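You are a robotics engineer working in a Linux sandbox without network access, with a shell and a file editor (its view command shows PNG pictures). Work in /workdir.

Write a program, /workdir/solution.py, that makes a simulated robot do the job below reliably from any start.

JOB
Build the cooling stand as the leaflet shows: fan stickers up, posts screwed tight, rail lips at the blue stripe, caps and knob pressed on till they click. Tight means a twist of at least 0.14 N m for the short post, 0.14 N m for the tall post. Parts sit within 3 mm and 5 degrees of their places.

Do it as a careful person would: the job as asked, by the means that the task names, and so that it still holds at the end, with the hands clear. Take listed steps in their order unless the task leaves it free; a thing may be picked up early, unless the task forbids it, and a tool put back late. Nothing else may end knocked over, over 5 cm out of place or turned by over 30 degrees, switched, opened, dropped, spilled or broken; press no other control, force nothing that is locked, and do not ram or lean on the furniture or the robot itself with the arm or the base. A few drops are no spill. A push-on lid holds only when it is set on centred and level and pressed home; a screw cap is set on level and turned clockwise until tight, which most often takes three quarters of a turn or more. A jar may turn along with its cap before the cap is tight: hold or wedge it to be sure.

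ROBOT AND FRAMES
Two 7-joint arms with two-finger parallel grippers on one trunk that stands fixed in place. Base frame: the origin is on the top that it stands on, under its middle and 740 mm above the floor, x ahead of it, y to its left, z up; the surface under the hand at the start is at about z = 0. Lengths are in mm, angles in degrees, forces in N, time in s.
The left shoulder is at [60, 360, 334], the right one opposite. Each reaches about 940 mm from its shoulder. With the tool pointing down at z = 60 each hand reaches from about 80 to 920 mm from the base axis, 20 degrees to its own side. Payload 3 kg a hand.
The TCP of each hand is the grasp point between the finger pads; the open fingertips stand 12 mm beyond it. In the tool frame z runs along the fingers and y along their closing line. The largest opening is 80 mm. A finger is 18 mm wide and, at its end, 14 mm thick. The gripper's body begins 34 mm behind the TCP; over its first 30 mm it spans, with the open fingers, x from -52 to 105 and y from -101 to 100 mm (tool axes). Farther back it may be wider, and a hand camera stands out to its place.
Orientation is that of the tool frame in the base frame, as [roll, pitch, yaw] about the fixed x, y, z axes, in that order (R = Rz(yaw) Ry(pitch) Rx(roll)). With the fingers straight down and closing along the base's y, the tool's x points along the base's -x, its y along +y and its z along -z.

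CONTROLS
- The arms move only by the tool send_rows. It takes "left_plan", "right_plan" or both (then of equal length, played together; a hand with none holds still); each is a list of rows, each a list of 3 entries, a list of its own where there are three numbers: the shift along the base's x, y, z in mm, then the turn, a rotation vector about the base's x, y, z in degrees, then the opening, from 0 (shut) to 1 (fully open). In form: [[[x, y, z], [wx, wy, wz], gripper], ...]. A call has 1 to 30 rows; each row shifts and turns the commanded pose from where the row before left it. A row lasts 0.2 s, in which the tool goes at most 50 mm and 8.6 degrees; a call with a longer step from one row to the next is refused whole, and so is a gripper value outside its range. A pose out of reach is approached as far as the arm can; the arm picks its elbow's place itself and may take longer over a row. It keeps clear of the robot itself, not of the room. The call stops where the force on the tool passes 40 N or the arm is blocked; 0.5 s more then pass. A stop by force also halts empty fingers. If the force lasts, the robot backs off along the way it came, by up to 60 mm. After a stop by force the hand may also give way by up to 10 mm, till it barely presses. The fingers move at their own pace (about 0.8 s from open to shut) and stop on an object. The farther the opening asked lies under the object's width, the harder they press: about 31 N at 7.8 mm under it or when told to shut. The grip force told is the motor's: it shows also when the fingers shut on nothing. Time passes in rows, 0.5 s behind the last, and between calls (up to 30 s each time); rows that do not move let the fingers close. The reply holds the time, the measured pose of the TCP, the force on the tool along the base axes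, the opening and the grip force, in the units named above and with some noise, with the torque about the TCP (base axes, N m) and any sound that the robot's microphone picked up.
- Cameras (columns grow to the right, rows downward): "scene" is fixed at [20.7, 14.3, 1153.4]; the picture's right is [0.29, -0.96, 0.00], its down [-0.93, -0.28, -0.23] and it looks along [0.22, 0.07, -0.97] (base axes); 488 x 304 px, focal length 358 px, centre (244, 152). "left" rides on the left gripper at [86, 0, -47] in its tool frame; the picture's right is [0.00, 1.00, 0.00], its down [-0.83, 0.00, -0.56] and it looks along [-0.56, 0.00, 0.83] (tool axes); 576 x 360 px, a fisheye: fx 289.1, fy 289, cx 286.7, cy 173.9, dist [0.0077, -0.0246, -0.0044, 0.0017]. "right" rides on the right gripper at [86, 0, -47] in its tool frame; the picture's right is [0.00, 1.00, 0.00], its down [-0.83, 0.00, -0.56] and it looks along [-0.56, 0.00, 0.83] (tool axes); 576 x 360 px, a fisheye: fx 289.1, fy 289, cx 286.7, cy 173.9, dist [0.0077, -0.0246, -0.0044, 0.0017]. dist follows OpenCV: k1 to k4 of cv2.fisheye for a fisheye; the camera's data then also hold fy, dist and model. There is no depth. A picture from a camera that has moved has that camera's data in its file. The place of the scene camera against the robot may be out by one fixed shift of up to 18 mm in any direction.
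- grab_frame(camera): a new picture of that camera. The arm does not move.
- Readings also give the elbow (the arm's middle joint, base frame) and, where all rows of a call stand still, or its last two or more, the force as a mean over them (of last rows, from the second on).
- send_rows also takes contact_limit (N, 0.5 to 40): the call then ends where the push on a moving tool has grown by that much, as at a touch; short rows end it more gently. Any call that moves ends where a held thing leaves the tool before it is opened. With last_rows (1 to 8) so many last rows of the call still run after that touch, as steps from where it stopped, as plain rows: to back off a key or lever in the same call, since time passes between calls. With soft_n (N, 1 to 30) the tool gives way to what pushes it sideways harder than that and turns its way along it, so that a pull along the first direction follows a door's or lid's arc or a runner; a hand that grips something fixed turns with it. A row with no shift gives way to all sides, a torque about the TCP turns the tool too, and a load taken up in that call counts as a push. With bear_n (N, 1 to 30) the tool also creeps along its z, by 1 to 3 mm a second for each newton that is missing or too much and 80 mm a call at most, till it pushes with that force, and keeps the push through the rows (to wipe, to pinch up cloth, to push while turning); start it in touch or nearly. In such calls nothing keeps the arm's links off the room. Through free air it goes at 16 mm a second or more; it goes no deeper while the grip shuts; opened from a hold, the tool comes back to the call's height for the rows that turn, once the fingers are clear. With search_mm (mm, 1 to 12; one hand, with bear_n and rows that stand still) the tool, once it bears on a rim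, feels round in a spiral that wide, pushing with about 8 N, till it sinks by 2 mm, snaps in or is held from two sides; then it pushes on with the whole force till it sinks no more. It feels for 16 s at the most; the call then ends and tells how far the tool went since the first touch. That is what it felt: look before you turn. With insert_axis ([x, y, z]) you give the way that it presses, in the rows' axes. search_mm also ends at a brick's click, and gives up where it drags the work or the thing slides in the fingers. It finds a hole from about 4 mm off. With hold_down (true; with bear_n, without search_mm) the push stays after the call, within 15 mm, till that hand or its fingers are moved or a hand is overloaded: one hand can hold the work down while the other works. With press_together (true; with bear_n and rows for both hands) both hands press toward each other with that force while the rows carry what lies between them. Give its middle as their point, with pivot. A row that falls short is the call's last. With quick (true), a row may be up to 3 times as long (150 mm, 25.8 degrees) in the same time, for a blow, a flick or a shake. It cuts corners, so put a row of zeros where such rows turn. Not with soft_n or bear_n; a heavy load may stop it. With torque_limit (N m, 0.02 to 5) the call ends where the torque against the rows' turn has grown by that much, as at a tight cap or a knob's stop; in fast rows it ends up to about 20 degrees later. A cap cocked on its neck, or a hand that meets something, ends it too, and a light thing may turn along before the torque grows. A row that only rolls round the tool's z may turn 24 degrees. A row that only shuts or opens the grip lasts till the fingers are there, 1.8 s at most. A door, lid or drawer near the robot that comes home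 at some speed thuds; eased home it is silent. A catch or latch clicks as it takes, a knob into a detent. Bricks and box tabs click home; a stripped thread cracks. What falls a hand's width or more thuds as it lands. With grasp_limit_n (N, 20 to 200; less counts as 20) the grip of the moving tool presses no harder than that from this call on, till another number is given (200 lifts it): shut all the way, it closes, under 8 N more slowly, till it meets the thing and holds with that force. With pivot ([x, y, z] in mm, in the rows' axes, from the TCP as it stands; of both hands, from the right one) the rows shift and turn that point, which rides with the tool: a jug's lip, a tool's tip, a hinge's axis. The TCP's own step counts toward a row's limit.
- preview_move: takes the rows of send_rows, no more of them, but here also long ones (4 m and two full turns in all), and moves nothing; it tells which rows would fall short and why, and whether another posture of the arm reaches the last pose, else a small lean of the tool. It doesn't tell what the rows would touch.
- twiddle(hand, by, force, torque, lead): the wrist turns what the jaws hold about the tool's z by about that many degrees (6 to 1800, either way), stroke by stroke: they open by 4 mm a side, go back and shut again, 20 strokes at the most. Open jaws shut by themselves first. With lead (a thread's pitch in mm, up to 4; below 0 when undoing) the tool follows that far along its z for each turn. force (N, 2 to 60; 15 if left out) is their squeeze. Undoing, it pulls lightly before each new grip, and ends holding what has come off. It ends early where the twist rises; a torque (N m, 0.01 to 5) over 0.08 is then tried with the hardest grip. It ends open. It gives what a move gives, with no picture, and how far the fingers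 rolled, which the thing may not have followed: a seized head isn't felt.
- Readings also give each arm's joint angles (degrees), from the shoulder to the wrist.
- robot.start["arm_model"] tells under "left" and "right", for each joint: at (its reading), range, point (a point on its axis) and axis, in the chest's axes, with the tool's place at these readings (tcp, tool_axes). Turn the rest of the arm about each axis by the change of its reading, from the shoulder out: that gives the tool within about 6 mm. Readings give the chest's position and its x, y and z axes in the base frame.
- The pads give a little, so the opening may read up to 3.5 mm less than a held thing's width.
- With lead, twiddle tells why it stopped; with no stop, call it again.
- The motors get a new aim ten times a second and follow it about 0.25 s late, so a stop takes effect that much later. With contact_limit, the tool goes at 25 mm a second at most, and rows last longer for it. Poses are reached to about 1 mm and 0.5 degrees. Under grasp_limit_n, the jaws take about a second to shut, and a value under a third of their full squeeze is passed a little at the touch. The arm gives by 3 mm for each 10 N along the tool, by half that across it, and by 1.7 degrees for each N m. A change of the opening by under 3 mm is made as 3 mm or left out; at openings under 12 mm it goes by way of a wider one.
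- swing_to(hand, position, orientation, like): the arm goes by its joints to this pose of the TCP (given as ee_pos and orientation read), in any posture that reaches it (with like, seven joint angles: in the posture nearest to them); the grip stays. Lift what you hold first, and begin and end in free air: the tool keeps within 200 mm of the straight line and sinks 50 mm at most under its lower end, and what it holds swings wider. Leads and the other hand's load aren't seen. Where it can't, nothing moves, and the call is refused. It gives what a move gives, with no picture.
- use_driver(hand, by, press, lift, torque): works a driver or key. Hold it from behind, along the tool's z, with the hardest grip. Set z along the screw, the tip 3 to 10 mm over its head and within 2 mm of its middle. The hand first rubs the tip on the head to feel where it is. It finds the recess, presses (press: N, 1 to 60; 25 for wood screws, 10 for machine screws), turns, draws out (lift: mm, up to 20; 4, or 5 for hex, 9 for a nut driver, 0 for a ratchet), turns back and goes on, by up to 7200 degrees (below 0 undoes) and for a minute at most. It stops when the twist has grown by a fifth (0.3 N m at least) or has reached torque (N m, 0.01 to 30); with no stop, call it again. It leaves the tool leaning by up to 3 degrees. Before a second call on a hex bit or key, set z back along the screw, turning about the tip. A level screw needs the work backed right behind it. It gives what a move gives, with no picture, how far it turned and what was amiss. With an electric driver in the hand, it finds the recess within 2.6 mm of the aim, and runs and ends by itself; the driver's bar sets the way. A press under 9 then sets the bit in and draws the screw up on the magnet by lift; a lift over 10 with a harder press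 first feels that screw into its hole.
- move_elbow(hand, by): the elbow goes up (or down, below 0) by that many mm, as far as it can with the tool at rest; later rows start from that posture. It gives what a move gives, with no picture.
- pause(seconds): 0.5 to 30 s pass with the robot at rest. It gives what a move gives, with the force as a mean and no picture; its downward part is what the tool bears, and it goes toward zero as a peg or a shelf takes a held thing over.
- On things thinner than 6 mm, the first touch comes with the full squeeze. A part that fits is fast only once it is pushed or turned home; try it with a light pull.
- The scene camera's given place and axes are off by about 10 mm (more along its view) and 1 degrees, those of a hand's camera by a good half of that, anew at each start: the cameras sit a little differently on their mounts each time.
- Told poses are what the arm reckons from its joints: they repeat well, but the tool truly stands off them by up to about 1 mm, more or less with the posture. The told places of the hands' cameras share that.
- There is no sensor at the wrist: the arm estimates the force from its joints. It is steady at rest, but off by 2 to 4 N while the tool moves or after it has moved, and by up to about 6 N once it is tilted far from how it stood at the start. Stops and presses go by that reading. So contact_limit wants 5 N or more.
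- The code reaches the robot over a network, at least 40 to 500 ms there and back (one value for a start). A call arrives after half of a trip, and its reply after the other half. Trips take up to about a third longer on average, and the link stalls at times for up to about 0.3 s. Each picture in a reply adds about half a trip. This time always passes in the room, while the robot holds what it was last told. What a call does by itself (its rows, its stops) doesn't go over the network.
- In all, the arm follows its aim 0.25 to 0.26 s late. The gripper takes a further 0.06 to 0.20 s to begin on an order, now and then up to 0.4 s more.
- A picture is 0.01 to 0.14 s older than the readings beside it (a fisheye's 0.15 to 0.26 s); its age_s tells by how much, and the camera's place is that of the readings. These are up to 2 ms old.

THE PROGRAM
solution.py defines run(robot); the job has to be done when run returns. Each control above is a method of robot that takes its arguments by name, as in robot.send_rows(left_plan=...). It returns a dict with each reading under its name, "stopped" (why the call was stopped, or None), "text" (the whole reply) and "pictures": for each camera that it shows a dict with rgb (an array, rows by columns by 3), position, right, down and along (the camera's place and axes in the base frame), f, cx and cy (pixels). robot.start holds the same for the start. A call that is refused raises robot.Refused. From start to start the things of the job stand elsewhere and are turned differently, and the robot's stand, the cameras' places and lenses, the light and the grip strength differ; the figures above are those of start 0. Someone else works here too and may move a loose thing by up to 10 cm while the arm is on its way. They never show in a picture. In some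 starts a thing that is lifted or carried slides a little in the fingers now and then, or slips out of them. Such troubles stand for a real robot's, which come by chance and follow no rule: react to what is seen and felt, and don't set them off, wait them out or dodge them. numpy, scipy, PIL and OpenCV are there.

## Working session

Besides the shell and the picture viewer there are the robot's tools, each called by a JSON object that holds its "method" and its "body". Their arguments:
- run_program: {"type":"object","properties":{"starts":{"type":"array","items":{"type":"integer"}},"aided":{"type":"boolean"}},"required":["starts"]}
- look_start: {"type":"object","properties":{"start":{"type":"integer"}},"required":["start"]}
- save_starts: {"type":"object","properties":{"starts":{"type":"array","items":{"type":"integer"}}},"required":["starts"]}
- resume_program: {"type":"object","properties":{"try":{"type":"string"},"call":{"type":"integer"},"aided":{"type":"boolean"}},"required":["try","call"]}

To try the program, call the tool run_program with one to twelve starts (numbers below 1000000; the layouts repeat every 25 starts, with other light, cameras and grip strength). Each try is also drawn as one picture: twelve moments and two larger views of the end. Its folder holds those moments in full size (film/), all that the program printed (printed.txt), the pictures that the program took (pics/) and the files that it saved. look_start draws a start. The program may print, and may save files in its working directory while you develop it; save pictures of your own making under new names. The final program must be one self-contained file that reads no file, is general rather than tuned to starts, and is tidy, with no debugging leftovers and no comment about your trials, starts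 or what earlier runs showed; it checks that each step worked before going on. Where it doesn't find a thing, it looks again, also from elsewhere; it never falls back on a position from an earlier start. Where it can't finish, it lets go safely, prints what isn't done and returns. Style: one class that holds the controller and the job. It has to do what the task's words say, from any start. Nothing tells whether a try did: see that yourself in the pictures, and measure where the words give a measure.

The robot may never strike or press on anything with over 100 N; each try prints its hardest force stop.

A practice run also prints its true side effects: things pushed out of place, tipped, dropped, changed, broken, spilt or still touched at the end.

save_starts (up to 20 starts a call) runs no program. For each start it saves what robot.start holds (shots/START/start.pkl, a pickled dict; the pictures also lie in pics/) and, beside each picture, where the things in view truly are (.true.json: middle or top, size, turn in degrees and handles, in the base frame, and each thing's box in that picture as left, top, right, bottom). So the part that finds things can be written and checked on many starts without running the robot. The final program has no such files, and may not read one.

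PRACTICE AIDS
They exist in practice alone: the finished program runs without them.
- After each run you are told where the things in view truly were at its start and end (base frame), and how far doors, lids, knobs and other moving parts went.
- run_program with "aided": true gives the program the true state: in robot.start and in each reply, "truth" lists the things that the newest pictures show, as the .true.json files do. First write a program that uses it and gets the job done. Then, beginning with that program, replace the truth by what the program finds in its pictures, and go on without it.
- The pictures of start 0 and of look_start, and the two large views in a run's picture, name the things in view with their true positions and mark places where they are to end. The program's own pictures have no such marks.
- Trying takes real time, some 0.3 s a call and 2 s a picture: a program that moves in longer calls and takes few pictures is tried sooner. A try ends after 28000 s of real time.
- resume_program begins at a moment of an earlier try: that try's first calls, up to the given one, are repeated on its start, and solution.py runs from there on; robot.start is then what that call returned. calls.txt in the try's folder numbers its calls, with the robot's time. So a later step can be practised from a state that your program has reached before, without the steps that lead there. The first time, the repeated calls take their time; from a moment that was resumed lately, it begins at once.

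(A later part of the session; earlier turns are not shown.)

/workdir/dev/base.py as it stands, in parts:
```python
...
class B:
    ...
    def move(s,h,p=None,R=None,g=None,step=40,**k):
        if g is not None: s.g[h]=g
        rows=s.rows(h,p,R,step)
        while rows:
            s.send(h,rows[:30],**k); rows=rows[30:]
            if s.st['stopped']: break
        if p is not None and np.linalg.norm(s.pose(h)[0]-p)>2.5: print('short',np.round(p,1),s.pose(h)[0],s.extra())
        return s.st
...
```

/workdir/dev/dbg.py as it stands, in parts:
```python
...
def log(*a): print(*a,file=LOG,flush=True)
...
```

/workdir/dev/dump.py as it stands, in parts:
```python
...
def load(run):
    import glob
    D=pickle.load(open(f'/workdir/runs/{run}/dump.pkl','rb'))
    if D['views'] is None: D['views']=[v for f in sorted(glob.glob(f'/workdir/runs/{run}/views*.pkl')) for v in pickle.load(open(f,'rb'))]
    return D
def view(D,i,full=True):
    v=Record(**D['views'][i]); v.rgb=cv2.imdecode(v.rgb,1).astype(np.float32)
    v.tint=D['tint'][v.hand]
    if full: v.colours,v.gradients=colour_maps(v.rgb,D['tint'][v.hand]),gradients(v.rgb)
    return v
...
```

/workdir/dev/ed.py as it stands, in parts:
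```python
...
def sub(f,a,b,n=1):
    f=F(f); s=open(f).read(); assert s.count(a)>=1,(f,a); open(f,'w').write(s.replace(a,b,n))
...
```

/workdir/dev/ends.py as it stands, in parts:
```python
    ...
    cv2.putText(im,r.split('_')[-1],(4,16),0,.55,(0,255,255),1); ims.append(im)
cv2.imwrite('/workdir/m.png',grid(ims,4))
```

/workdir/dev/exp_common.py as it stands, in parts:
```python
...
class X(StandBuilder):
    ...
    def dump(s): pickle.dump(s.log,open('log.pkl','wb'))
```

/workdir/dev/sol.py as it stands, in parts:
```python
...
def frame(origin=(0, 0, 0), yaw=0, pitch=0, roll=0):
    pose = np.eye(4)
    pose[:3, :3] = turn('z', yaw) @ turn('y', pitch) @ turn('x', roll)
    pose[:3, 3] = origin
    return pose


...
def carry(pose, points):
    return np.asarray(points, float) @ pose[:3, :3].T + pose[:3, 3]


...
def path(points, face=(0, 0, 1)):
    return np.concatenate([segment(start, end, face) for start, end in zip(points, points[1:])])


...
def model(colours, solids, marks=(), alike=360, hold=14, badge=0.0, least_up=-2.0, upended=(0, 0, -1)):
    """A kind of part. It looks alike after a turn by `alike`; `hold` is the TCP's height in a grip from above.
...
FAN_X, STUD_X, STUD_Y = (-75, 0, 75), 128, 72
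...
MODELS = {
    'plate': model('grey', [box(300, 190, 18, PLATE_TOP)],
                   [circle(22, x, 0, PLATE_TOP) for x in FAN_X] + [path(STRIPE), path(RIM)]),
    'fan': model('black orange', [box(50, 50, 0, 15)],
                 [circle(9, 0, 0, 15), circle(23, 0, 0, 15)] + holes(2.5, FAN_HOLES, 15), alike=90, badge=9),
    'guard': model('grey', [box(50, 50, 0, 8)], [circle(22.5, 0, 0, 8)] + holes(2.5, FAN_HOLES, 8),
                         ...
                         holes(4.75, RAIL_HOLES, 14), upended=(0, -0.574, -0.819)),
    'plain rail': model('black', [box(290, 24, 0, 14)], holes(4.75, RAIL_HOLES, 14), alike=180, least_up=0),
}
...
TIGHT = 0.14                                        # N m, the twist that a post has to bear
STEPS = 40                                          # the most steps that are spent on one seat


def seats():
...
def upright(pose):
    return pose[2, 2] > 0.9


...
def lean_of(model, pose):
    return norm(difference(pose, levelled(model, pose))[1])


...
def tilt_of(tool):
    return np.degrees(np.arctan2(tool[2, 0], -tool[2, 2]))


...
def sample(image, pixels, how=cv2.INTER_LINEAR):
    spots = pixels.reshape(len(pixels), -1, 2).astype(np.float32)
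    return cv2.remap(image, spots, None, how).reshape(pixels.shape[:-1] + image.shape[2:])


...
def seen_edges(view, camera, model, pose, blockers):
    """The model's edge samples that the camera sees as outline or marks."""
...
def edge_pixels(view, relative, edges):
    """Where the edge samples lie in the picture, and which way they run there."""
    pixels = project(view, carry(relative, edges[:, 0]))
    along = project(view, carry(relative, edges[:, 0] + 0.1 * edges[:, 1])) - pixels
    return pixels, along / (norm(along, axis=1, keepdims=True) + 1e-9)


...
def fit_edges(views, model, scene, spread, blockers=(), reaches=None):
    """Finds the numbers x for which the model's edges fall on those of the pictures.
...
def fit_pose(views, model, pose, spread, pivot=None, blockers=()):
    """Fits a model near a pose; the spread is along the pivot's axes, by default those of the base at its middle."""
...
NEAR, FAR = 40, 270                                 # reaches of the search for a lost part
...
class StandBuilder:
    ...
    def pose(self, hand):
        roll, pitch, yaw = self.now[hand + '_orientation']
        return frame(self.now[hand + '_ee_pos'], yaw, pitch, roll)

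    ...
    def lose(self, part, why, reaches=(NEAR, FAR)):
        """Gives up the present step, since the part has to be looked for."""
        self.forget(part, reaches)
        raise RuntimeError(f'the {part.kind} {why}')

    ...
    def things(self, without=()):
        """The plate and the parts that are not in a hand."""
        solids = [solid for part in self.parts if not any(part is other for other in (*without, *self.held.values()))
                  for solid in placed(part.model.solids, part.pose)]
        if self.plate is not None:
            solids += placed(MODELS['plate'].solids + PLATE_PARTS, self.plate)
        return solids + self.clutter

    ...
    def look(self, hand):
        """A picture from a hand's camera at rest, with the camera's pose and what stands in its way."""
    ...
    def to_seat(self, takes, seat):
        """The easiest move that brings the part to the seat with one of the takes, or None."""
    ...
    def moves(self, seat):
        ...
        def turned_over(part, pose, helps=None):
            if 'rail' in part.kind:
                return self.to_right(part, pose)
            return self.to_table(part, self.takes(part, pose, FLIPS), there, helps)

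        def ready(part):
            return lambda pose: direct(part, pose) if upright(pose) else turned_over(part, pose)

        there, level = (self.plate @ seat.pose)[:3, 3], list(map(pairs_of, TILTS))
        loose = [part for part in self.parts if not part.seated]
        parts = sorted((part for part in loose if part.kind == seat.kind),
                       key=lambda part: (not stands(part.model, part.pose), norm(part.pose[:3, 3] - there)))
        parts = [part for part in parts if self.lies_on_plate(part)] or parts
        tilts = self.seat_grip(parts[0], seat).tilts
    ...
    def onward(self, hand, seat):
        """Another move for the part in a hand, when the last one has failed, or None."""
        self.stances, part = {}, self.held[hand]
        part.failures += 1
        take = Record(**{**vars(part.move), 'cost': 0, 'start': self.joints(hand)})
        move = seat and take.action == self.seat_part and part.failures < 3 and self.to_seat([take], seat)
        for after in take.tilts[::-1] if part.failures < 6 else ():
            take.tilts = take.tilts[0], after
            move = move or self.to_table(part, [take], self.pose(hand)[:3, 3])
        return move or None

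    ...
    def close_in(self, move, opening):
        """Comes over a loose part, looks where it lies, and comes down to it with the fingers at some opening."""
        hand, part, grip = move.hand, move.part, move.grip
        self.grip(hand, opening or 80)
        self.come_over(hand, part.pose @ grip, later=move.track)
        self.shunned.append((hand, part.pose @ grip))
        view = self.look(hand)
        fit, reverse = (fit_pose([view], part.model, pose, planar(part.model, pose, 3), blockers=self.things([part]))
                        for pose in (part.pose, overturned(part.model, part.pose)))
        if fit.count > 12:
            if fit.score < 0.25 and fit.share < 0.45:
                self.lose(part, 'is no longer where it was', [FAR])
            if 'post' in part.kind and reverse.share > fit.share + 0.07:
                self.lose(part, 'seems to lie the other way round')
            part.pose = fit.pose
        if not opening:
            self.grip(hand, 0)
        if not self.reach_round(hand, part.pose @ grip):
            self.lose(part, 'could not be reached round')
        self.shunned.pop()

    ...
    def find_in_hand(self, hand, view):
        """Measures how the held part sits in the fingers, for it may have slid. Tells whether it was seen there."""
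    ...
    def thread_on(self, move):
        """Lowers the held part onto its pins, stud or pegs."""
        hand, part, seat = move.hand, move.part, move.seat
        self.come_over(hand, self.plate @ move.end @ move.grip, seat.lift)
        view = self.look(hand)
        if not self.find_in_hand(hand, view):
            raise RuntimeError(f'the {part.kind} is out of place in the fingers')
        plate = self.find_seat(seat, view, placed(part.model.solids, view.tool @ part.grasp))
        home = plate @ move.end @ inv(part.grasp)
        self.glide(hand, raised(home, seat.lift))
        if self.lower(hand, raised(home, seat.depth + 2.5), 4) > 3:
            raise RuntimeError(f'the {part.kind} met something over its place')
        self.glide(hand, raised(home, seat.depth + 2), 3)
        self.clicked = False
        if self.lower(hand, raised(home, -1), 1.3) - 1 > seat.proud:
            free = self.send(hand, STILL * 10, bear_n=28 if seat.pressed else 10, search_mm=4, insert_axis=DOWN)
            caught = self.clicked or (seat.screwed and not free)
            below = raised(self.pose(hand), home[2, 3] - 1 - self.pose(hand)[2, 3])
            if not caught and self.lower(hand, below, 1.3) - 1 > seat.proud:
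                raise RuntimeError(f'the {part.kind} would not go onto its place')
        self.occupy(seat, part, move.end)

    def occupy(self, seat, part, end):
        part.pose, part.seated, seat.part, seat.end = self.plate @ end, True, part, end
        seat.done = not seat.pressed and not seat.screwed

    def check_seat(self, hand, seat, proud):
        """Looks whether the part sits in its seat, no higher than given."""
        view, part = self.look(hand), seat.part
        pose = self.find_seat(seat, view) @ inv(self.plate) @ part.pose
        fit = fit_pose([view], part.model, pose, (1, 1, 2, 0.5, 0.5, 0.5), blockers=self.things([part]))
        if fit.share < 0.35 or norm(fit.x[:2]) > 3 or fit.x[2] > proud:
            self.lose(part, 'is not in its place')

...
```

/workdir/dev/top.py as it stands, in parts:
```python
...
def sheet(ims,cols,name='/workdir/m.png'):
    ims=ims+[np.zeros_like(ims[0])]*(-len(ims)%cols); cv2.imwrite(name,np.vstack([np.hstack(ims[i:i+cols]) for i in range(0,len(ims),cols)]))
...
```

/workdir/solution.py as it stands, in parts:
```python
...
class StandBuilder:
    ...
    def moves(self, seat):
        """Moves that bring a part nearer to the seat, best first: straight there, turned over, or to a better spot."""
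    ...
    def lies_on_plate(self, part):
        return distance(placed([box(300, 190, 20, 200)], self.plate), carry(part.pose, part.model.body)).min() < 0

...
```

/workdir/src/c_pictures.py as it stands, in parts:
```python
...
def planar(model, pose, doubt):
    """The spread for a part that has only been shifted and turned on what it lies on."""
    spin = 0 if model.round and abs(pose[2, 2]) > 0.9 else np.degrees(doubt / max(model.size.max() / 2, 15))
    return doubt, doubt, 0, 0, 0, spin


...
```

```bash
cd /workdir && cat > dev/t62.py <<'E'
import sys,glob; sys.path.insert(0,'/workdir/dev')
from dump import *
from multiprocessing import Pool
R=[r for f in sorted(glob.glob('dev/rails?.pkl')) for r in pickle.load(open(f,'rb'))]
def ends(model):
    a=(np.abs(model.edges[:,1,0])<0.7)&(np.abs(model.edges[:,0,0])>120)
    return Record(**{**vars(model),'edges':model.edges[a],'owner':model.owner[a]})
def job(n):
    r=R[n]; v=view(r['D'],r['i']); m=MODELS[r['kind']]; o=[]
    for s in (0,7,-7,14,-14,25,-25,40,-40,60,-60,100,-100) if r['who']=='close_in' else (0,):
        f=fit_pose([v],m,(r['fp'] if s else r['pose'])@frame((s,0,0)),r['spread'],blockers=r['bl'])
        e=fit_edges([v],ends(m),lambda x,w:(w.camera,f.pose@frame((x[0],0,0))),[1.5],r['bl'],(2,2))
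        off=carry(f.pose,m.hull)-carry(r['pose'],m.hull)
        o.append((s,(inv(r['fp'])@f.pose)[0,3],e.share,e.count,f.share,off[:,2].max(),norm(off[:,:2],axis=1).max(),f.filled))
    return dict(n=n,run=r['run'],who=r['who'],kind=r['kind'],tilt=tilt_of(v.tool),up=r['pose'][2,2],o=np.array(o))
with Pool(2) as p: O=p.map(job,range(len(R)))
pickle.dump(O,open('dev/t62.pkl','wb'))
E
time python dev/t62.py; cat > dev/t63.py <<'E'
import pickle,numpy as np
np.set_printoptions(suppress=True,precision=2,linewidth=190)
O=pickle.load(open('/workdir/dev/t62.pkl','rb'))
bins=np.r_[0:1.01:.1]
for name,sel in (('flat t0',lambda r:r['up']>.9 and abs(r['tilt'])<5),('flat tilted',lambda r:r['up']>.9 and abs(r['tilt'])>=5),('other',lambda r:r['up']<=.9)):
    S=[r for r in O if r['who']=='close_in' and sel(r) and r['o'][0,4]>.45]
    t=np.array([r['o'][0] for r in S]); w=np.vstack([r['o'][1:] for r in S]); w=w[np.abs(w[:,1])>5]
    print(name,len(S),'not in view',(t[:,3]<5).sum())
    print(' true ',np.histogram(t[t[:,3]>=5,2],bins)[0],[(r['n'],r['o'][0,2:5].round(2).tolist()) for r in S if r['o'][0,3]>=5 and r['o'][0,2]<.65][:14])
    for lo,hi in ((5,18),(18,200)):
        k=(np.abs(w[:,1])>lo)&(np.abs(w[:,1])<=hi)&(w[:,3]>=5); print(' wrong',np.histogram(w[k,2],bins)[0],lo,hi)
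t=np.array([r['o'][0] for r in O if r['who']=='check_seat'])
print(np.sort(t[:,4])[:8],np.sort(t[:,5])[-8:],np.sort(t[:,6])[-8:],np.sort(t[:,7])[:8])
E
python dev/t63.py
```

```text
flat t0 84 not in view 0
 true  [ 0  0  0  0  0  1  0  1  2 80] [(187, [0.53, 19.0, 0.48])]
 wrong [ 1 19 62 52 16  5  2  0  0  0] 5 18
 wrong [306 119 133  83  23   5   3   0   0   0] 18 200
flat tilted 10 not in view 2
 true  [0 0 0 1 0 0 1 0 0 6] [(236, [0.34, 29.0, 0.75])]
 wrong [2 2 5 6 0 0 2 0 0 0] 5 18
 wrong [28 21  6  7  4  1  1  1  2  0] 18 200
other 138 not in view 7
 true  [  0   0   0   0   5   4   4   6  12 100] [(98, [0.62, 29.0, 0.9]), (100, [0.45, 29.0, 0.88]), (106, [0.59, 29.0, 0.88]), (108, [0.59, 29.0, 0.9]), (109, [0.62, 29.0, 0.89]), (115, [0.48, 29.0, 0.87]), (124, [0.41, 29.0, 0.86]), (132, [0.45, 29.0, 0.86]), (140, [0.41, 29.0, 0.88]), (144, [0.59, 29.0, 0.84]), (148, [0.59, 29.0, 0.89])]
 wrong [47 59 66 20 15 11 16  5  1  9] 5 18
 wrong [342 240 159  59  40  79  63  13   7  34] 18 200
[0.34 0.86 0.89 0.89 0.89 0.9  0.91 0.92] [0.55 0.58 0.83 0.83 0.98 1.01 1.35 1.56] [1.76 1.78 1.83 1.99 2.07 2.67 3.   3.05] [0.4  0.52 0.52 0.61 0.61 0.62 0.62 0.64]
real	1m41.157s
user	3m8.097s
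sys	0m8.946s
```

```bash
cd /workdir && cat > dev/t64.py <<'E'
import sys,glob; sys.path.insert(0,'/workdir/dev')
from dump import *
R=[r for f in sorted(glob.glob('dev/rails?.pkl')) for r in pickle.load(open(f,'rb'))]
O=pickle.load(open('dev/t62.pkl','rb'))
res=[]
for n,r in enumerate(R):
    if r['kind']!='plain rail' or r['who']!='close_in' or O[n]['up']<.9 or abs(O[n]['tilt'])>5: continue
    v=view(r['D'],r['i'],False); m=MODELS[r['kind']]
    e=seen_edges(v,v.camera,m,r['fp'],r['bl']); e=e[np.abs(e[:,1,0])<.7]
    px,al=edge_pixels(v,inv(v.camera)@r['fp'],e); ac=al[:,::-1]*[1,-1]; st=np.arange(-3.5,3.6,.5)
    sp=px[:,None,None]+st[:,None,None]*ac[:,None,None]+np.array([-1.5,-.5,.5,1.5])[:,None]*al[:,None,None]
    s=sample(v.rgb,sp,cv2.INTER_CUBIC).mean(2); top=norm(s[:,3:]-s[:,:-3],axis=2).max(1)
    h=np.abs(e[:,0,0])<140
    res.append((round(float(np.median(top[h]))),round(float(np.median(top[~h]))),int(h.sum()),int((~h).sum())))
print(sorted(res))
w=np.vstack([r['o'][1:] for r in O if r['who']=='close_in' and r['up']>.9 and abs(r['tilt'])<5 and r['o'][0,4]>.5])
for s in (7,14,25,40,60,100):
    k=(np.abs(w[:,0])==s)&(np.abs(w[:,1])>4); print(s,k.sum(),[(t,int((w[k,2]>t).sum())) for t in (.4,.5,.6)])
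E
python dev/t64.py
```

```text
[(12, 43, 11, 8), (14, 51, 11, 8), (17, 48, 11, 8), (19, 43, 11, 8), (20, 48, 11, 8), (24, 60, 11, 8), (24, 63, 11, 8), (26, 68, 11, 8), (26, 75, 11, 8), (28, 76, 11, 8), (29, 71, 11, 8), (31, 96, 11, 8), (33, 101, 11, 8), (34, 55, 11, 8), (35, 69, 11, 8), (35, 81, 11, 8), (35, 86, 11, 8), (36, 86, 11, 8), (37, 66, 11, 8), (41, 90, 11, 8), (43, 71, 11, 8), (45, 101, 11, 8), (45, 101, 11, 8), (46, 90, 11, 8), (47, 16, 11, 8), (47, 122, 11, 8), (49, 102, 11, 8), (55, 57, 11, 8), (62, 86, 11, 8), (63, 103, 11, 8), (64, 111, 11, 8), (64, 141, 11, 8), (68, 123, 11, 8), (70, 100, 11, 8), (71, 122, 11, 8)]
7 0 [(0.4, 0), (0.5, 0), (0.6, 0)]
14 155 [(0.4, 22), (0.5, 6), (0.6, 1)]
25 166 [(0.4, 23), (0.5, 6), (0.6, 2)]
40 166 [(0.4, 3), (0.5, 1), (0.6, 1)]
60 166 [(0.4, 4), (0.5, 0), (0.6, 0)]
100 166 [(0.4, 0), (0.5, 0), (0.6, 0)]
```

```bash
cd /workdir && (cat runs/03[2-4]*/debug.log runs/027*/debug.log | grep '^TROUBLE' | sed 's/TROUBLE #[0-9]* v[0-9]* //'; cat runs/03[67]*/printed.txt | grep -v 'twist\|is built') | sed 's/the \(left\|right\) hand/the hand/' | sort | uniq -c | sort -rn; cat dev/ed.py; cat dev/mk.sh
```

```text
     17 the lipped rail cannot be taken
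     13 the tall post slipped out of the hand
     12 something is in the way of setting the tall post down
     11 the cap is no longer where it was
     10 something is in the way of setting the short post down
      6 the hand cannot come down
      5 the tall post is out of place in the fingers
      5 the plain rail slipped out of the hand
      5 the lipped rail slipped out of the hand
      4 the fan is no longer where it was
      3 the tall post would not go onto its place
      3 the tall post is no longer where it was
      3 the guard slipped out of the hand
      2 the tall post seems to lie the other way round
      2 the short post slipped out of the hand
      2 the short post seems to lie the other way round
      2 the right arm did not reach its posture
      2 the fan could not be reached round
      1 there is no room to turn the short post
      1 the plate is no longer where it was
      1 the lipped rail is no longer where it was
      1 the knob is no longer where it was
      1 the hand was held up
      1 the fan is not between the fingers
      1 the cap is not in its place
import glob
def F(f): return f if '/' in f else sorted(glob.glob(f'/workdir/src/{f}*.py'))[0]
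def sub(f,a,b,n=1):
    f=F(f); s=open(f).read(); assert s.count(a)>=1,(f,a); open(f,'w').write(s.replace(a,b,n))
def cut(f,a,b,new):
    f=F(f); s=open(f).read(); i=s.index(a); j=s.index(b,i) if b else len(s); open(f,'w').write(s[:i]+new+s[j:])
#!/bin/bash
cd /workdir; cat src/*.py "$@" > solution.py; cat src/*.py > dev/sol.py; python3 -m py_compile solution.py
```

```bash
cd /workdir && for p in "plate is no longer" "in the way of setting" "out of place in the fingers" "cannot come down" "did not reach its posture"; do echo "== $p"; grep -c "$p" runs/03[2-4]*/debug.log runs/027*/debug.log runs/03[67]*/printed.txt | grep -v ':0' | sed 's/runs\///; s/\/[a-z.]*:/:/' | tr '\n' ' '; echo; done; grep -h -B3 "TROUBLE.*in the way of setting" runs/034*/debug.log runs/033*/debug.log| cut -c1-230 | head -24
```

```text
== plate is no longer
033_start98:1 
== in the way of setting
033_start47:8 033_start98:12 037_start306:2 
== out of place in the fingers
033_start98:5 
== cannot come down
033_start47:2 034_start70:1 034_start72:2 036_start204:1 
== did not reach its posture
033_start43:1 033_start98:1 
  #692 send_rows left_p=(2, [0.3, -0.1, 0.0], [-0.6, -1.3, 0.4], 0.0) -> t1191.2 [290.0, -149.9, 83.6] [179.8, -56.9, 150.4] F[0.9, 0.2, -1.6] T0.31 w24.1 g28.0 q[60, 55, -5, 75, 26, 104, 19] 
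  #693 send_rows left_p=(15, [0.4, -0.3, -53.1], [-0.2, -0.3, -0.1], 0.0) contac=10 -> t1195.0 [290.5, -150.6, 34.2] [-180.0, -56.3, 150.3] F[0.4, 1.7, -0.2] T0.34 w24.1 g28.5 q[60, 60, -4, 73, 26, 100, 18] stopped in row 15 (left
  #694 send_rows left_p=(2, [-0.1, 0.4, -3.7], [0.2, 0.2, -0.1], 0.0) contac=10 -> t1196.2 [290.5, -150.6, 34.2] [179.9, -56.3, 150.3] F[0.7, 1.8, 0.0] T0.31 w24.1 g27.6 q[60, 60, -4, 73, 26, 100, 18] stopped in row 2 (left hand):
TROUBLE #694 v79 something is in the way of setting the short post down
--
  #700 send_rows left_p=(2, [0.3, 1.1, 0.0], [3.9, -1.9, 0.0], 0.0) -> t1203.0 [359.2, -180.7, 83.8] [179.5, -53.6, -119.5] F[-0.5, -1.1, 2.2] T-0.07 w24.1 g28.1 q[31, 36, 24, 116, 77, 38, 41] 
  #701 send_rows left_p=(15, [0.0, -0.2, -52.9], [-0.3, -0.1, 0.1], 0.0) contac=10 -> t1206.8 [359.6, -181.5, 34.6] [180.0, -54.1, -119.8] F[-1.0, 1.3, 2.8] T0.2 w24.1 g27.6 q[31, 44, 24, 112, 79, 36, 36] stopped in row 15 (left h
  #702 send_rows left_p=(2, [-0.4, 0.6, -3.7], [0.3, -0.1, -0.0], 0.0) contac=10 -> t1208.1 [359.5, -182.0, 34.6] [179.7, -53.9, -119.6] F[-1.8, 1.3, 2.8] T0.24 w24.1 g27.8 q[31, 44, 24, 112, 78, 36, 36] stopped in row 2 (left han
TROUBLE #702 v80 something is in the way of setting the short post down
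--
  #711 send_rows left_p=(2, [-0.6, -0.8, 0.0], [-3.2, 1.9, 0.0], 0.0) -> t1219.4 [380.1, -120.8, 84.0] [179.9, -54.3, 60.1] F[3.2, -1.9, -2.4] T0.27 w24.1 g27.6 q[80, 47, -14, 92, -30, 81, -37] 
  #712 send_rows left_p=(15, [-0.6, -0.3, -53.4], [-0.1, -0.0, 0.2], 0.0) contac=10 -> t1223.2 [379.4, -120.9, 34.5] [180.0, -54.3, 60.0] F[1.8, -0.4, -1.0] T0.14 w24.1 g28.1 q[79, 53, -13, 89, -30, 78, -35] stopped in row 15 (lef
  #713 send_rows left_p=(2, [0.1, -0.2, -3.9], [-0.1, -0.1, 0.2], 0.0) contac=10 -> t1224.4 [379.5, -121.1, 34.5] [180.0, -54.3, 60.0] F[2.6, -0.2, -0.7] T0.19 w24.1 g28.2 q[79, 53, -13, 89, -30, 78, -35] stopped in row 2 (left ha
TROUBLE #713 v81 something is in the way of setting the short post down
--
  #719 send_rows left_p=(2, [-1.2, -1.1, 0.0], [-2.4, 3.7, 0.2], 0.0) -> t1230.6 [559.1, -241.4, 83.6] [179.6, -53.6, 30.7] F[5.6, -2.6, -0.1] T0.39 w24.1 g27.5 q[68, 69, -14, 55, -44, 68, -65] 
  #720 send_rows left_p=(15, [-0.2, 0.6, -53.1], [0.2, -0.1, -0.2], 0.0) contac=10 -> t1234.3 [559.1, -241.9, 34.4] [179.8, -53.6, 30.2] F[2.0, -1.7, 3.0] T0.25 w24.1 g28.1 q[67, 76, -14, 49, -44, 67, -64] stopped in row 15 (left 
  #721 send_rows left_p=(3, [-0.2, 1.1, -3.9], [0.1, -0.1, 0.1], 0.0) contac=10 -> t1235.6 [559.2, -241.9, 34.4] [179.6, -53.8, 30.3] F[1.3, -0.8, 9.7] T0.26 w24.1 g28.3 q[68, 76, -14, 49, -44, 67, -64] 
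TROUBLE #721 v82 something is in the way of setting the short post down
--
 fit find_in_hand short post v83 x[ 8.4  0.  -4.8  0.   1.1  0. ] d[0.6 0.1 0.6] share 0.68 n88 fill 0.88
  #734 send_rows left_p=(2, [-1.1, 1.4, 0.0], [4.1, 2.4, 0.3], 0.0) -> t1251.6 [588.5, -328.4, 84.1] [-180.0, -53.4, -59.5] F[1.1, -1.2, 2.9] T-0.2 w24.1 g28.0 q[50, 72, 14, 58, 52, -5, 114] 
  #735 send_rows left_p=(15, [0.7, -0.3, -53.5], [0.0, 0.2, -0.3], 0.0) contac=10 -> t1255.3 [589.7, -328.9, 34.6] [-180.0, -53.6, -60.0] F[1.4, -0.6, 7.3] T-0.15 w24.1 g28.1 q[52, 81, 13, 48, 58, -3, 109] 
TROUBLE #735 v83 something is in the way of setting the short post down
```

```bash
cd /workdir && cat runs/037_start306/printed.txt; cp -r src dev/src_v6; python - <<'E'
import sys; sys.path.insert(0,'dev')
from ed import *
s=open('src/c_pictures.py').read()
s+='''

def ends_match(view, model, pose, blockers):
    """Whether a rail's ends and holes are where the pose has them. Its long edges match wherever along them it lies."""
    across = (np.abs(model.edges[:, 0, 0]) > STUD_X - 8) & (np.abs(model.edges[:, 1, 0]) < 0.7)
    ends = Record(solids=model.solids, edges=model.edges[across], owner=model.owner[across])
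    fit = fit_edges([view], ends, lambda x, _: (view.camera, pose @ frame((x[0], 0, 0))), [1.5], blockers, (2, 2))
    return fit.count < 5 or fit.share > 0.4
'''
open('src/c_pictures.py','w').write(s)
sub('g_h','''        view = self.look(hand)
        fit, reverse = (fit_pose([view], part.model, pose, planar(part.model, pose, 3), blockers=self.things([part]))
''','''        view, others = self.look(hand), self.things([part])
        fit, reverse = (fit_pose([view], part.model, pose, planar(part.model, pose, 3), blockers=others)
''')
sub('g_h','''                self.lose(part, 'seems to lie the other way round')
''','''                self.lose(part, 'seems to lie the other way round')
            if 'rail' in part.kind and upright(fit.pose) and not ends_match(view, part.model, fit.pose, others):
                self.lose(part, 'does not end where it did', [FAR])
''')
sub('g_h','''        self.occupy(seat, part, move.end)

''','''        if 'rail' in part.kind:
            self.check_level(hand, part)
        self.occupy(seat, part, move.end)

    def check_level(self, hand, rail):
        """A rail that is held off its middle meets only one peg and tips in the fingers. It has to be taken afresh."""
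        view = self.look(hand)
        if self.find_in_hand(hand, view) and lean_of(rail.model, view.tool @ rail.grasp) > 2:
            rail.failures += SEAT_TRIES
            raise RuntimeError(f'the {rail.kind} does not lie level on the posts')

''')
sub('g_h','''        if fit.share < 0.35 or norm(fit.x[:2]) > 3 or fit.x[2] > proud:
''','''        if fit.share < (0.7 if 'rail' in part.kind else 0.35) or norm(fit.x[:2]) > 3 or fit.x[2] > proud:
''')
sub('f_p','''        move = seat and take.action == self.seat_part and part.failures < 3 and self.to_seat([take], seat)
        for after in take.tilts[::-1] if part.failures < 6 else ():
''','''        move = seat and take.action == self.seat_part and part.failures < SEAT_TRIES and self.to_seat([take], seat)
        for after in take.tilts[::-1] if part.failures < 2 * SEAT_TRIES else ():
''')
sub('b_p','''# the most steps that are spent on one seat
''','''# the most steps that are spent on one seat
SEAT_TRIES = 3                                      # how often a seat is tried with one and the same grip
''')
E
grep -n "def frame" -A12 src/a_geometry.py; grep -n "class Record\|^Record\|import" src/a_geometry.py; sed -n 1,60p dev/exp_inject.py
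```

```text
something is in the way of setting the short post down
something is in the way of setting the short post down
the short post bears a twist of 0.23 N m after 3.8 turns
the short post bears a twist of 0.41 N m after 3.9 turns
the tall post is no longer where it was
the tall post bears a twist of 0.25 N m after 4.0 turns
the tall post slipped out of the right hand
the tall post bears a twist of 0.33 N m after 3.9 turns
the plain rail slipped out of the right hand
The stand is built.
38:def frame(origin=(0, 0, 0), yaw=0, pitch=0, roll=0):
39-    pose = np.eye(4)
40-    pose[:3, :3] = turn('z', yaw) @ turn('y', pitch) @ turn('x', roll)
41-    pose[:3, 3] = origin
42-    return pose
43-
44-
45-def tool_frame(origin, yaw, tilt=0):
46-    """A tool pose with the fingers down. At yaw 0 its camera looks along +x; a positive tilt raises the camera."""
47-    return frame(origin, yaw, tilt + 180)
48-
49-
50-def carry(pose, points):
6:import heapq
7:import itertools
8:from operator import attrgetter
9:from types import SimpleNamespace as Record
11:import cv2
12:import numpy as np
13:from numpy.linalg import inv, norm
14:from scipy.optimize import least_squares
15:from scipy.spatial.distance import cdist
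16:from scipy.spatial.transform import Rotation
17:from scipy.stats import qmc

class Dropper(Dbg):
    def build(s):
        L=pickle.load(open('/workdir/dev/layouts2.pkl','rb')); s.survey()
        n=min(L,key=lambda n:norm(L[n]['plate'][:2,3]-s.plate[:2,3])+100*norm(L[n]['plate'][:2,0]-s.plate[:2,0]))
        order=eval(open('/workdir/dev/modes.txt').read())[n]; log('MODE',n,order)
        rng=np.random.default_rng(int(abs(s.now['left_ee_pos'][0]*10+s.now['right_ee_pos'][1]*1000)))
        for i,how in order:
            seat=s.seats[i]; s.shunned=[]
            if how:
                for k in range(3):
                    if s.attempt(s.drop,seat,rng,how): break
                    s.attempt(s.back_off)
                    if s.holder(): s.attempt(s.put_down,s.holder())
                    if s.lost: break
            s.stop=i>12; s.fresh=True; s.reached=False; k0=s.robot.n
            for k in range(22):
                if not seat.done and not s.reached and not s.attempt(s.advance,seat): s.attempt(s.back_off) or s.attempt(s.back_off)
            if how: log('RESULT',seat.kind,how,'done' if seat.done else 'ready' if s.reached else 'FAILED',s.robot.n-k0,'calls')
            if s.holder(): s.attempt(s.put_down,s.holder())
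    def next_move(s,seat):
        r=next(p for p in s.parts if p.kind==seat.kind)
        if r.kind=='lipped rail' and r.pose[2,1]<-.9 and s.fresh:
            s.stances={}; old=r.pose; r.pose=altered(old,(0,0,0,0,0,180),frame(middle(r.model,old))); m=s.to_right(r,r.pose)
            if m: s.fresh=False; log('MOVE (reverse roll)'); return m
            r.pose=old
        m=super().next_move(seat)
        if s.stop and m.action==s.seat_part:
            s.reached=True; raise RuntimeError('(ready)')
        return m
    stop=False
    def lies_on_plate(s,part): return super().lies_on_plate(part) or (part.kind=='cap' and part is s.parts[-1] and s.robot.n>100)
    def drop(s,seat,rng,how):
        s.stances={}
        takes=[t for p in s.parts if p.kind==seat.kind and not p.seated for t in s.takes(p,p.pose,[(0,0)])]
        if not takes: return
        t=min(takes,key=lambda t:t.cost); h,part=t.hand,t.part; t.track=(); t.action=s.set_down; s.pick_up(t)
        for k in range(600):
            tilt=0; z=rng.uniform(95,125)+(30 if 'post' in part.kind else 0); speed=rng.uniform(0,25)
            if how=='plate': xy=carry(s.plate,(rng.uniform(-120,120),rng.uniform(-50,50),0))[:2]
            if how=='edge': xy=carry(s.plate,(rng.uniform(-150,150),rng.choice([-1,1])*rng.uniform(88,112),0))[:2]
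            if how=='seat': xy=(s.plate@seat.pose)[:2,3]+rng.normal(0,8,2); speed=rng.uniform(0,5)
            if how=='pin': xy=(s.plate@seat.pose)[:2,3]; speed=0; z=75
            if how=='table': xy=np.array([rng.uniform(230,560),rng.uniform(-450,600)]); tilt=rng.choice([75,90,100]); z=rng.uniform(110,140); speed=rng.uniform(0,10)
            if how=='table' and distance(s.things(),np.array([[*xy,5]]))[0]<70: continue
            yaw=rng.uniform(0,360); P=tool_frame((*xy,z),yaw,tilt)
            if 'rail' in part.kind and how=='table': P=nudged(tool_frame((*xy,130),yaw,0),(0,0,0),turn('z',yaw)[:,0]*rng.choice([-1,1])*rng.uniform(58,66)); speed=0
            if 'rail' in part.kind and how=='table' and distance(s.things()+s.fixtures(),carry(raised(P@part.grasp,-120),part.model.edges[:,0])).min()<30: continue
            if s.visit(h,[P]): break
        a=rng.uniform(0,6.28); v=[speed*np.cos(a),speed*np.sin(a),0]; w=s.opening(h)
        s.held[h]=None; part.pose=s.pose(h)@part.grasp
        s.note(s.robot.send_rows(**{h+'_plan':[[(-2*np.array(v)).tolist(),[0,0,0],0]]+[[[0,0,0],[0,0,0],0]]}))
        s.jaws[h]=min((w+12)/80,1) if 'rail' not in part.kind else 1; s.note(s.robot.send_rows(**{h+'_plan':[[v,[0,0,0],0]]+[[v,[0,0,0],s.jaws[h]]]*3}))
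        s.forget(part,[FAR]); log('DROP',part.kind,how,f'tilt {tilt} v{speed*5:.0f}',s.lost[-1].spot.round())
BUILDER=Dropper
```

```bash
cd /workdir && cat > dev/sheet.py <<'E'
import sys,glob,os,cv2,numpy as np
# sheet.py run a b [cols] : contact sheet of the run's pictures a..b (by order)
run,a,b=sys.argv[1],int(sys.argv[2]),int(sys.argv[3]); cols=int(sys.argv[4]) if len(sys.argv)>4 else 5
fs=sorted(glob.glob(f'/workdir/runs/{run}/pics/*.png'),key=lambda f:int(os.path.basename(f).split('_')[0]))
ims=[]
for i,f in list(enumerate(fs))[a:b or None]:
    im=cv2.imread(f); im=(255*(cv2.resize(im,(1600//cols,1000//cols),interpolation=cv2.INTER_AREA)/255)**.75).astype(np.uint8); cv2.putText(im,f'{i} {os.path.basename(f)[:-4]}',(4,14),0,.45,(0,255,255),1); ims.append(im)
while len(ims)%cols: ims.append(0*ims[0])
cv2.imwrite('/workdir/m.png',np.vstack([np.hstack(ims[i:i+cols]) for i in range(0,len(ims),cols)])); print(len(fs))
E
python - <<'E'
import glob,os,cv2,numpy as np
fs=sorted(glob.glob('/workdir/runs/037_start306/pics/*.png'),key=lambda f:int(os.path.basename(f).split('_')[0]))
o=[]
for i,f in enumerate(fs):
    im=cv2.imread(f).astype(int)[270:330,270:305]
    if im.size and ((im[...,0]-im[...,2])>20).mean()>.5: o.append(i)
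print(o)
E
```

```text
[75, 82, 98, 103, 110, 160, 161, 162]
```

```bash
cd /workdir && python dev/sheet.py 037_start306 74 104 6
```

```text
177
```

View /workdir/m.png

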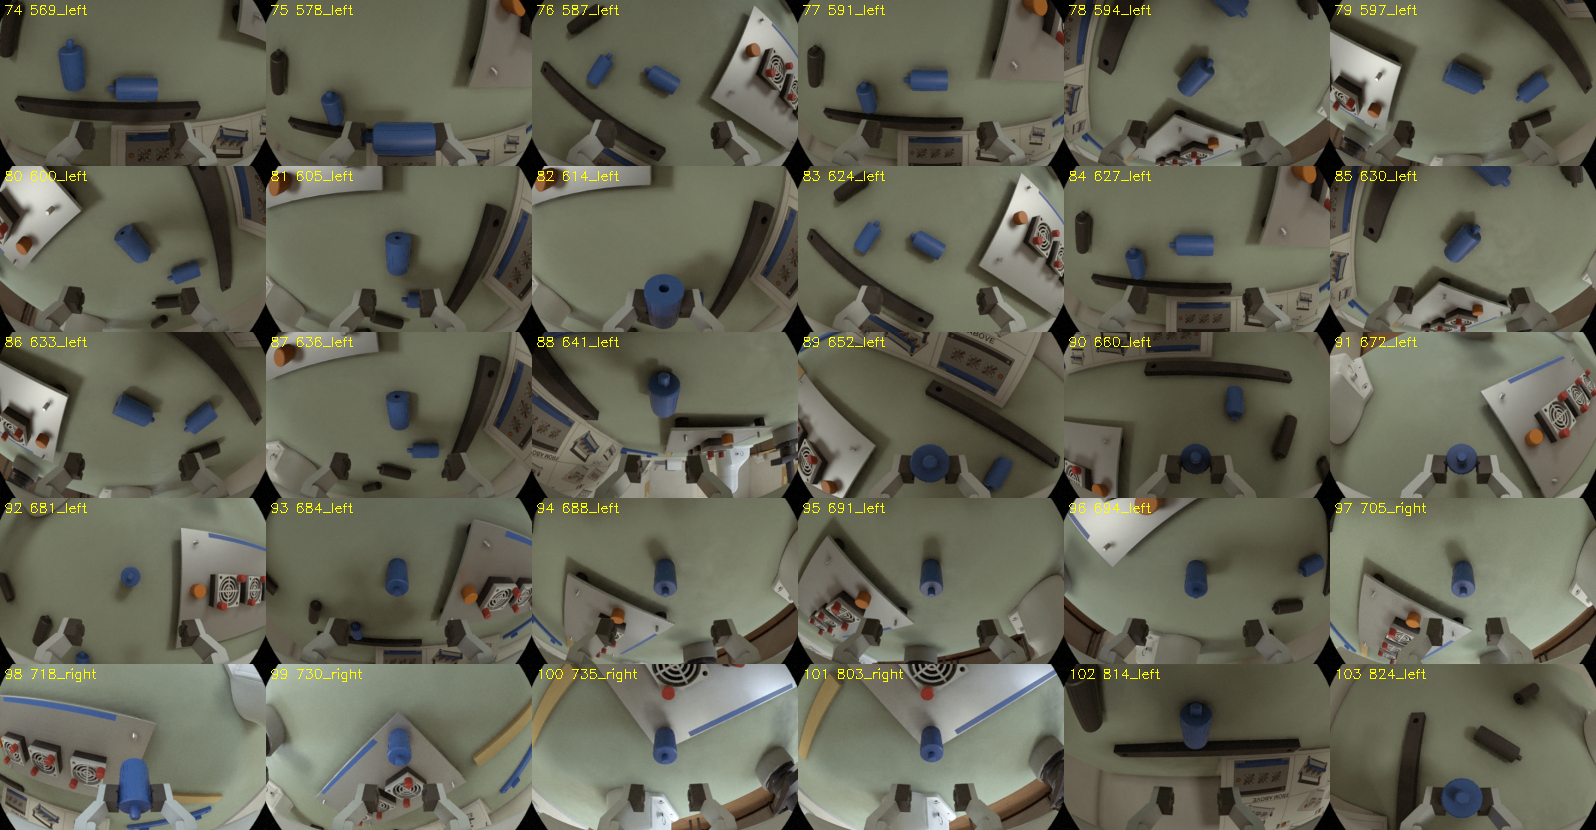

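```bash
cd /workdir && cat > dev/exp_rail.py <<'E'

_ends=ends_match
OFF=set()
def ends_match(view,model,pose,blockers):
    r=_ends(view,model,pose,blockers); log(f'ENDS v{view.n} {r}','(ignored)' if 'ends' in OFF else ''); return r or 'ends' in OFF
class Exp(Dbg):
    def next_move(s,seat):
        OFF.clear(); m=super().next_move(seat)
        if 'rail' in seat.kind and m.action==s.seat_part and seat.stage<3 and not s.lies_on_plate(m.part):
            part,old=m.part,m.part.pose
            d=s.rng.choice([35,50,65,90])*s.rng.choice([-1,1])
            for e in (d,-d,np.sign(d)*35,-np.sign(d)*35):
                part.pose=old@frame((e,0,0)); s.stances={}
                n=next(s.moves(seat))
                if n:
                    OFF.update(('ends','level')[:seat.stage]); log('INJECT',seat.kind,'stage',seat.stage,e); seat.stage+=1
                    return n
            part.pose=old
        return m
    def check_level(s,hand,rail):
        if 'level' in OFF: return
        try: super().check_level(hand,rail)
        finally: log('LEVEL',round(lean_of(rail.model,s.pose(hand)@rail.grasp),2))
    def build(s):
        s.rng=np.random.default_rng(int(abs(s.now['left_ee_pos'][0]*10+s.now['right_ee_pos'][1]*1000)))
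        for t in s.seats: t.stage=0; t.done=not t.screwed and 'rail' not in t.kind
        super().build()
BUILDER=Exp
E
bash dev/mk.sh dev/dbg.py dev/exp_rail.py
```

```text
(no output)
```

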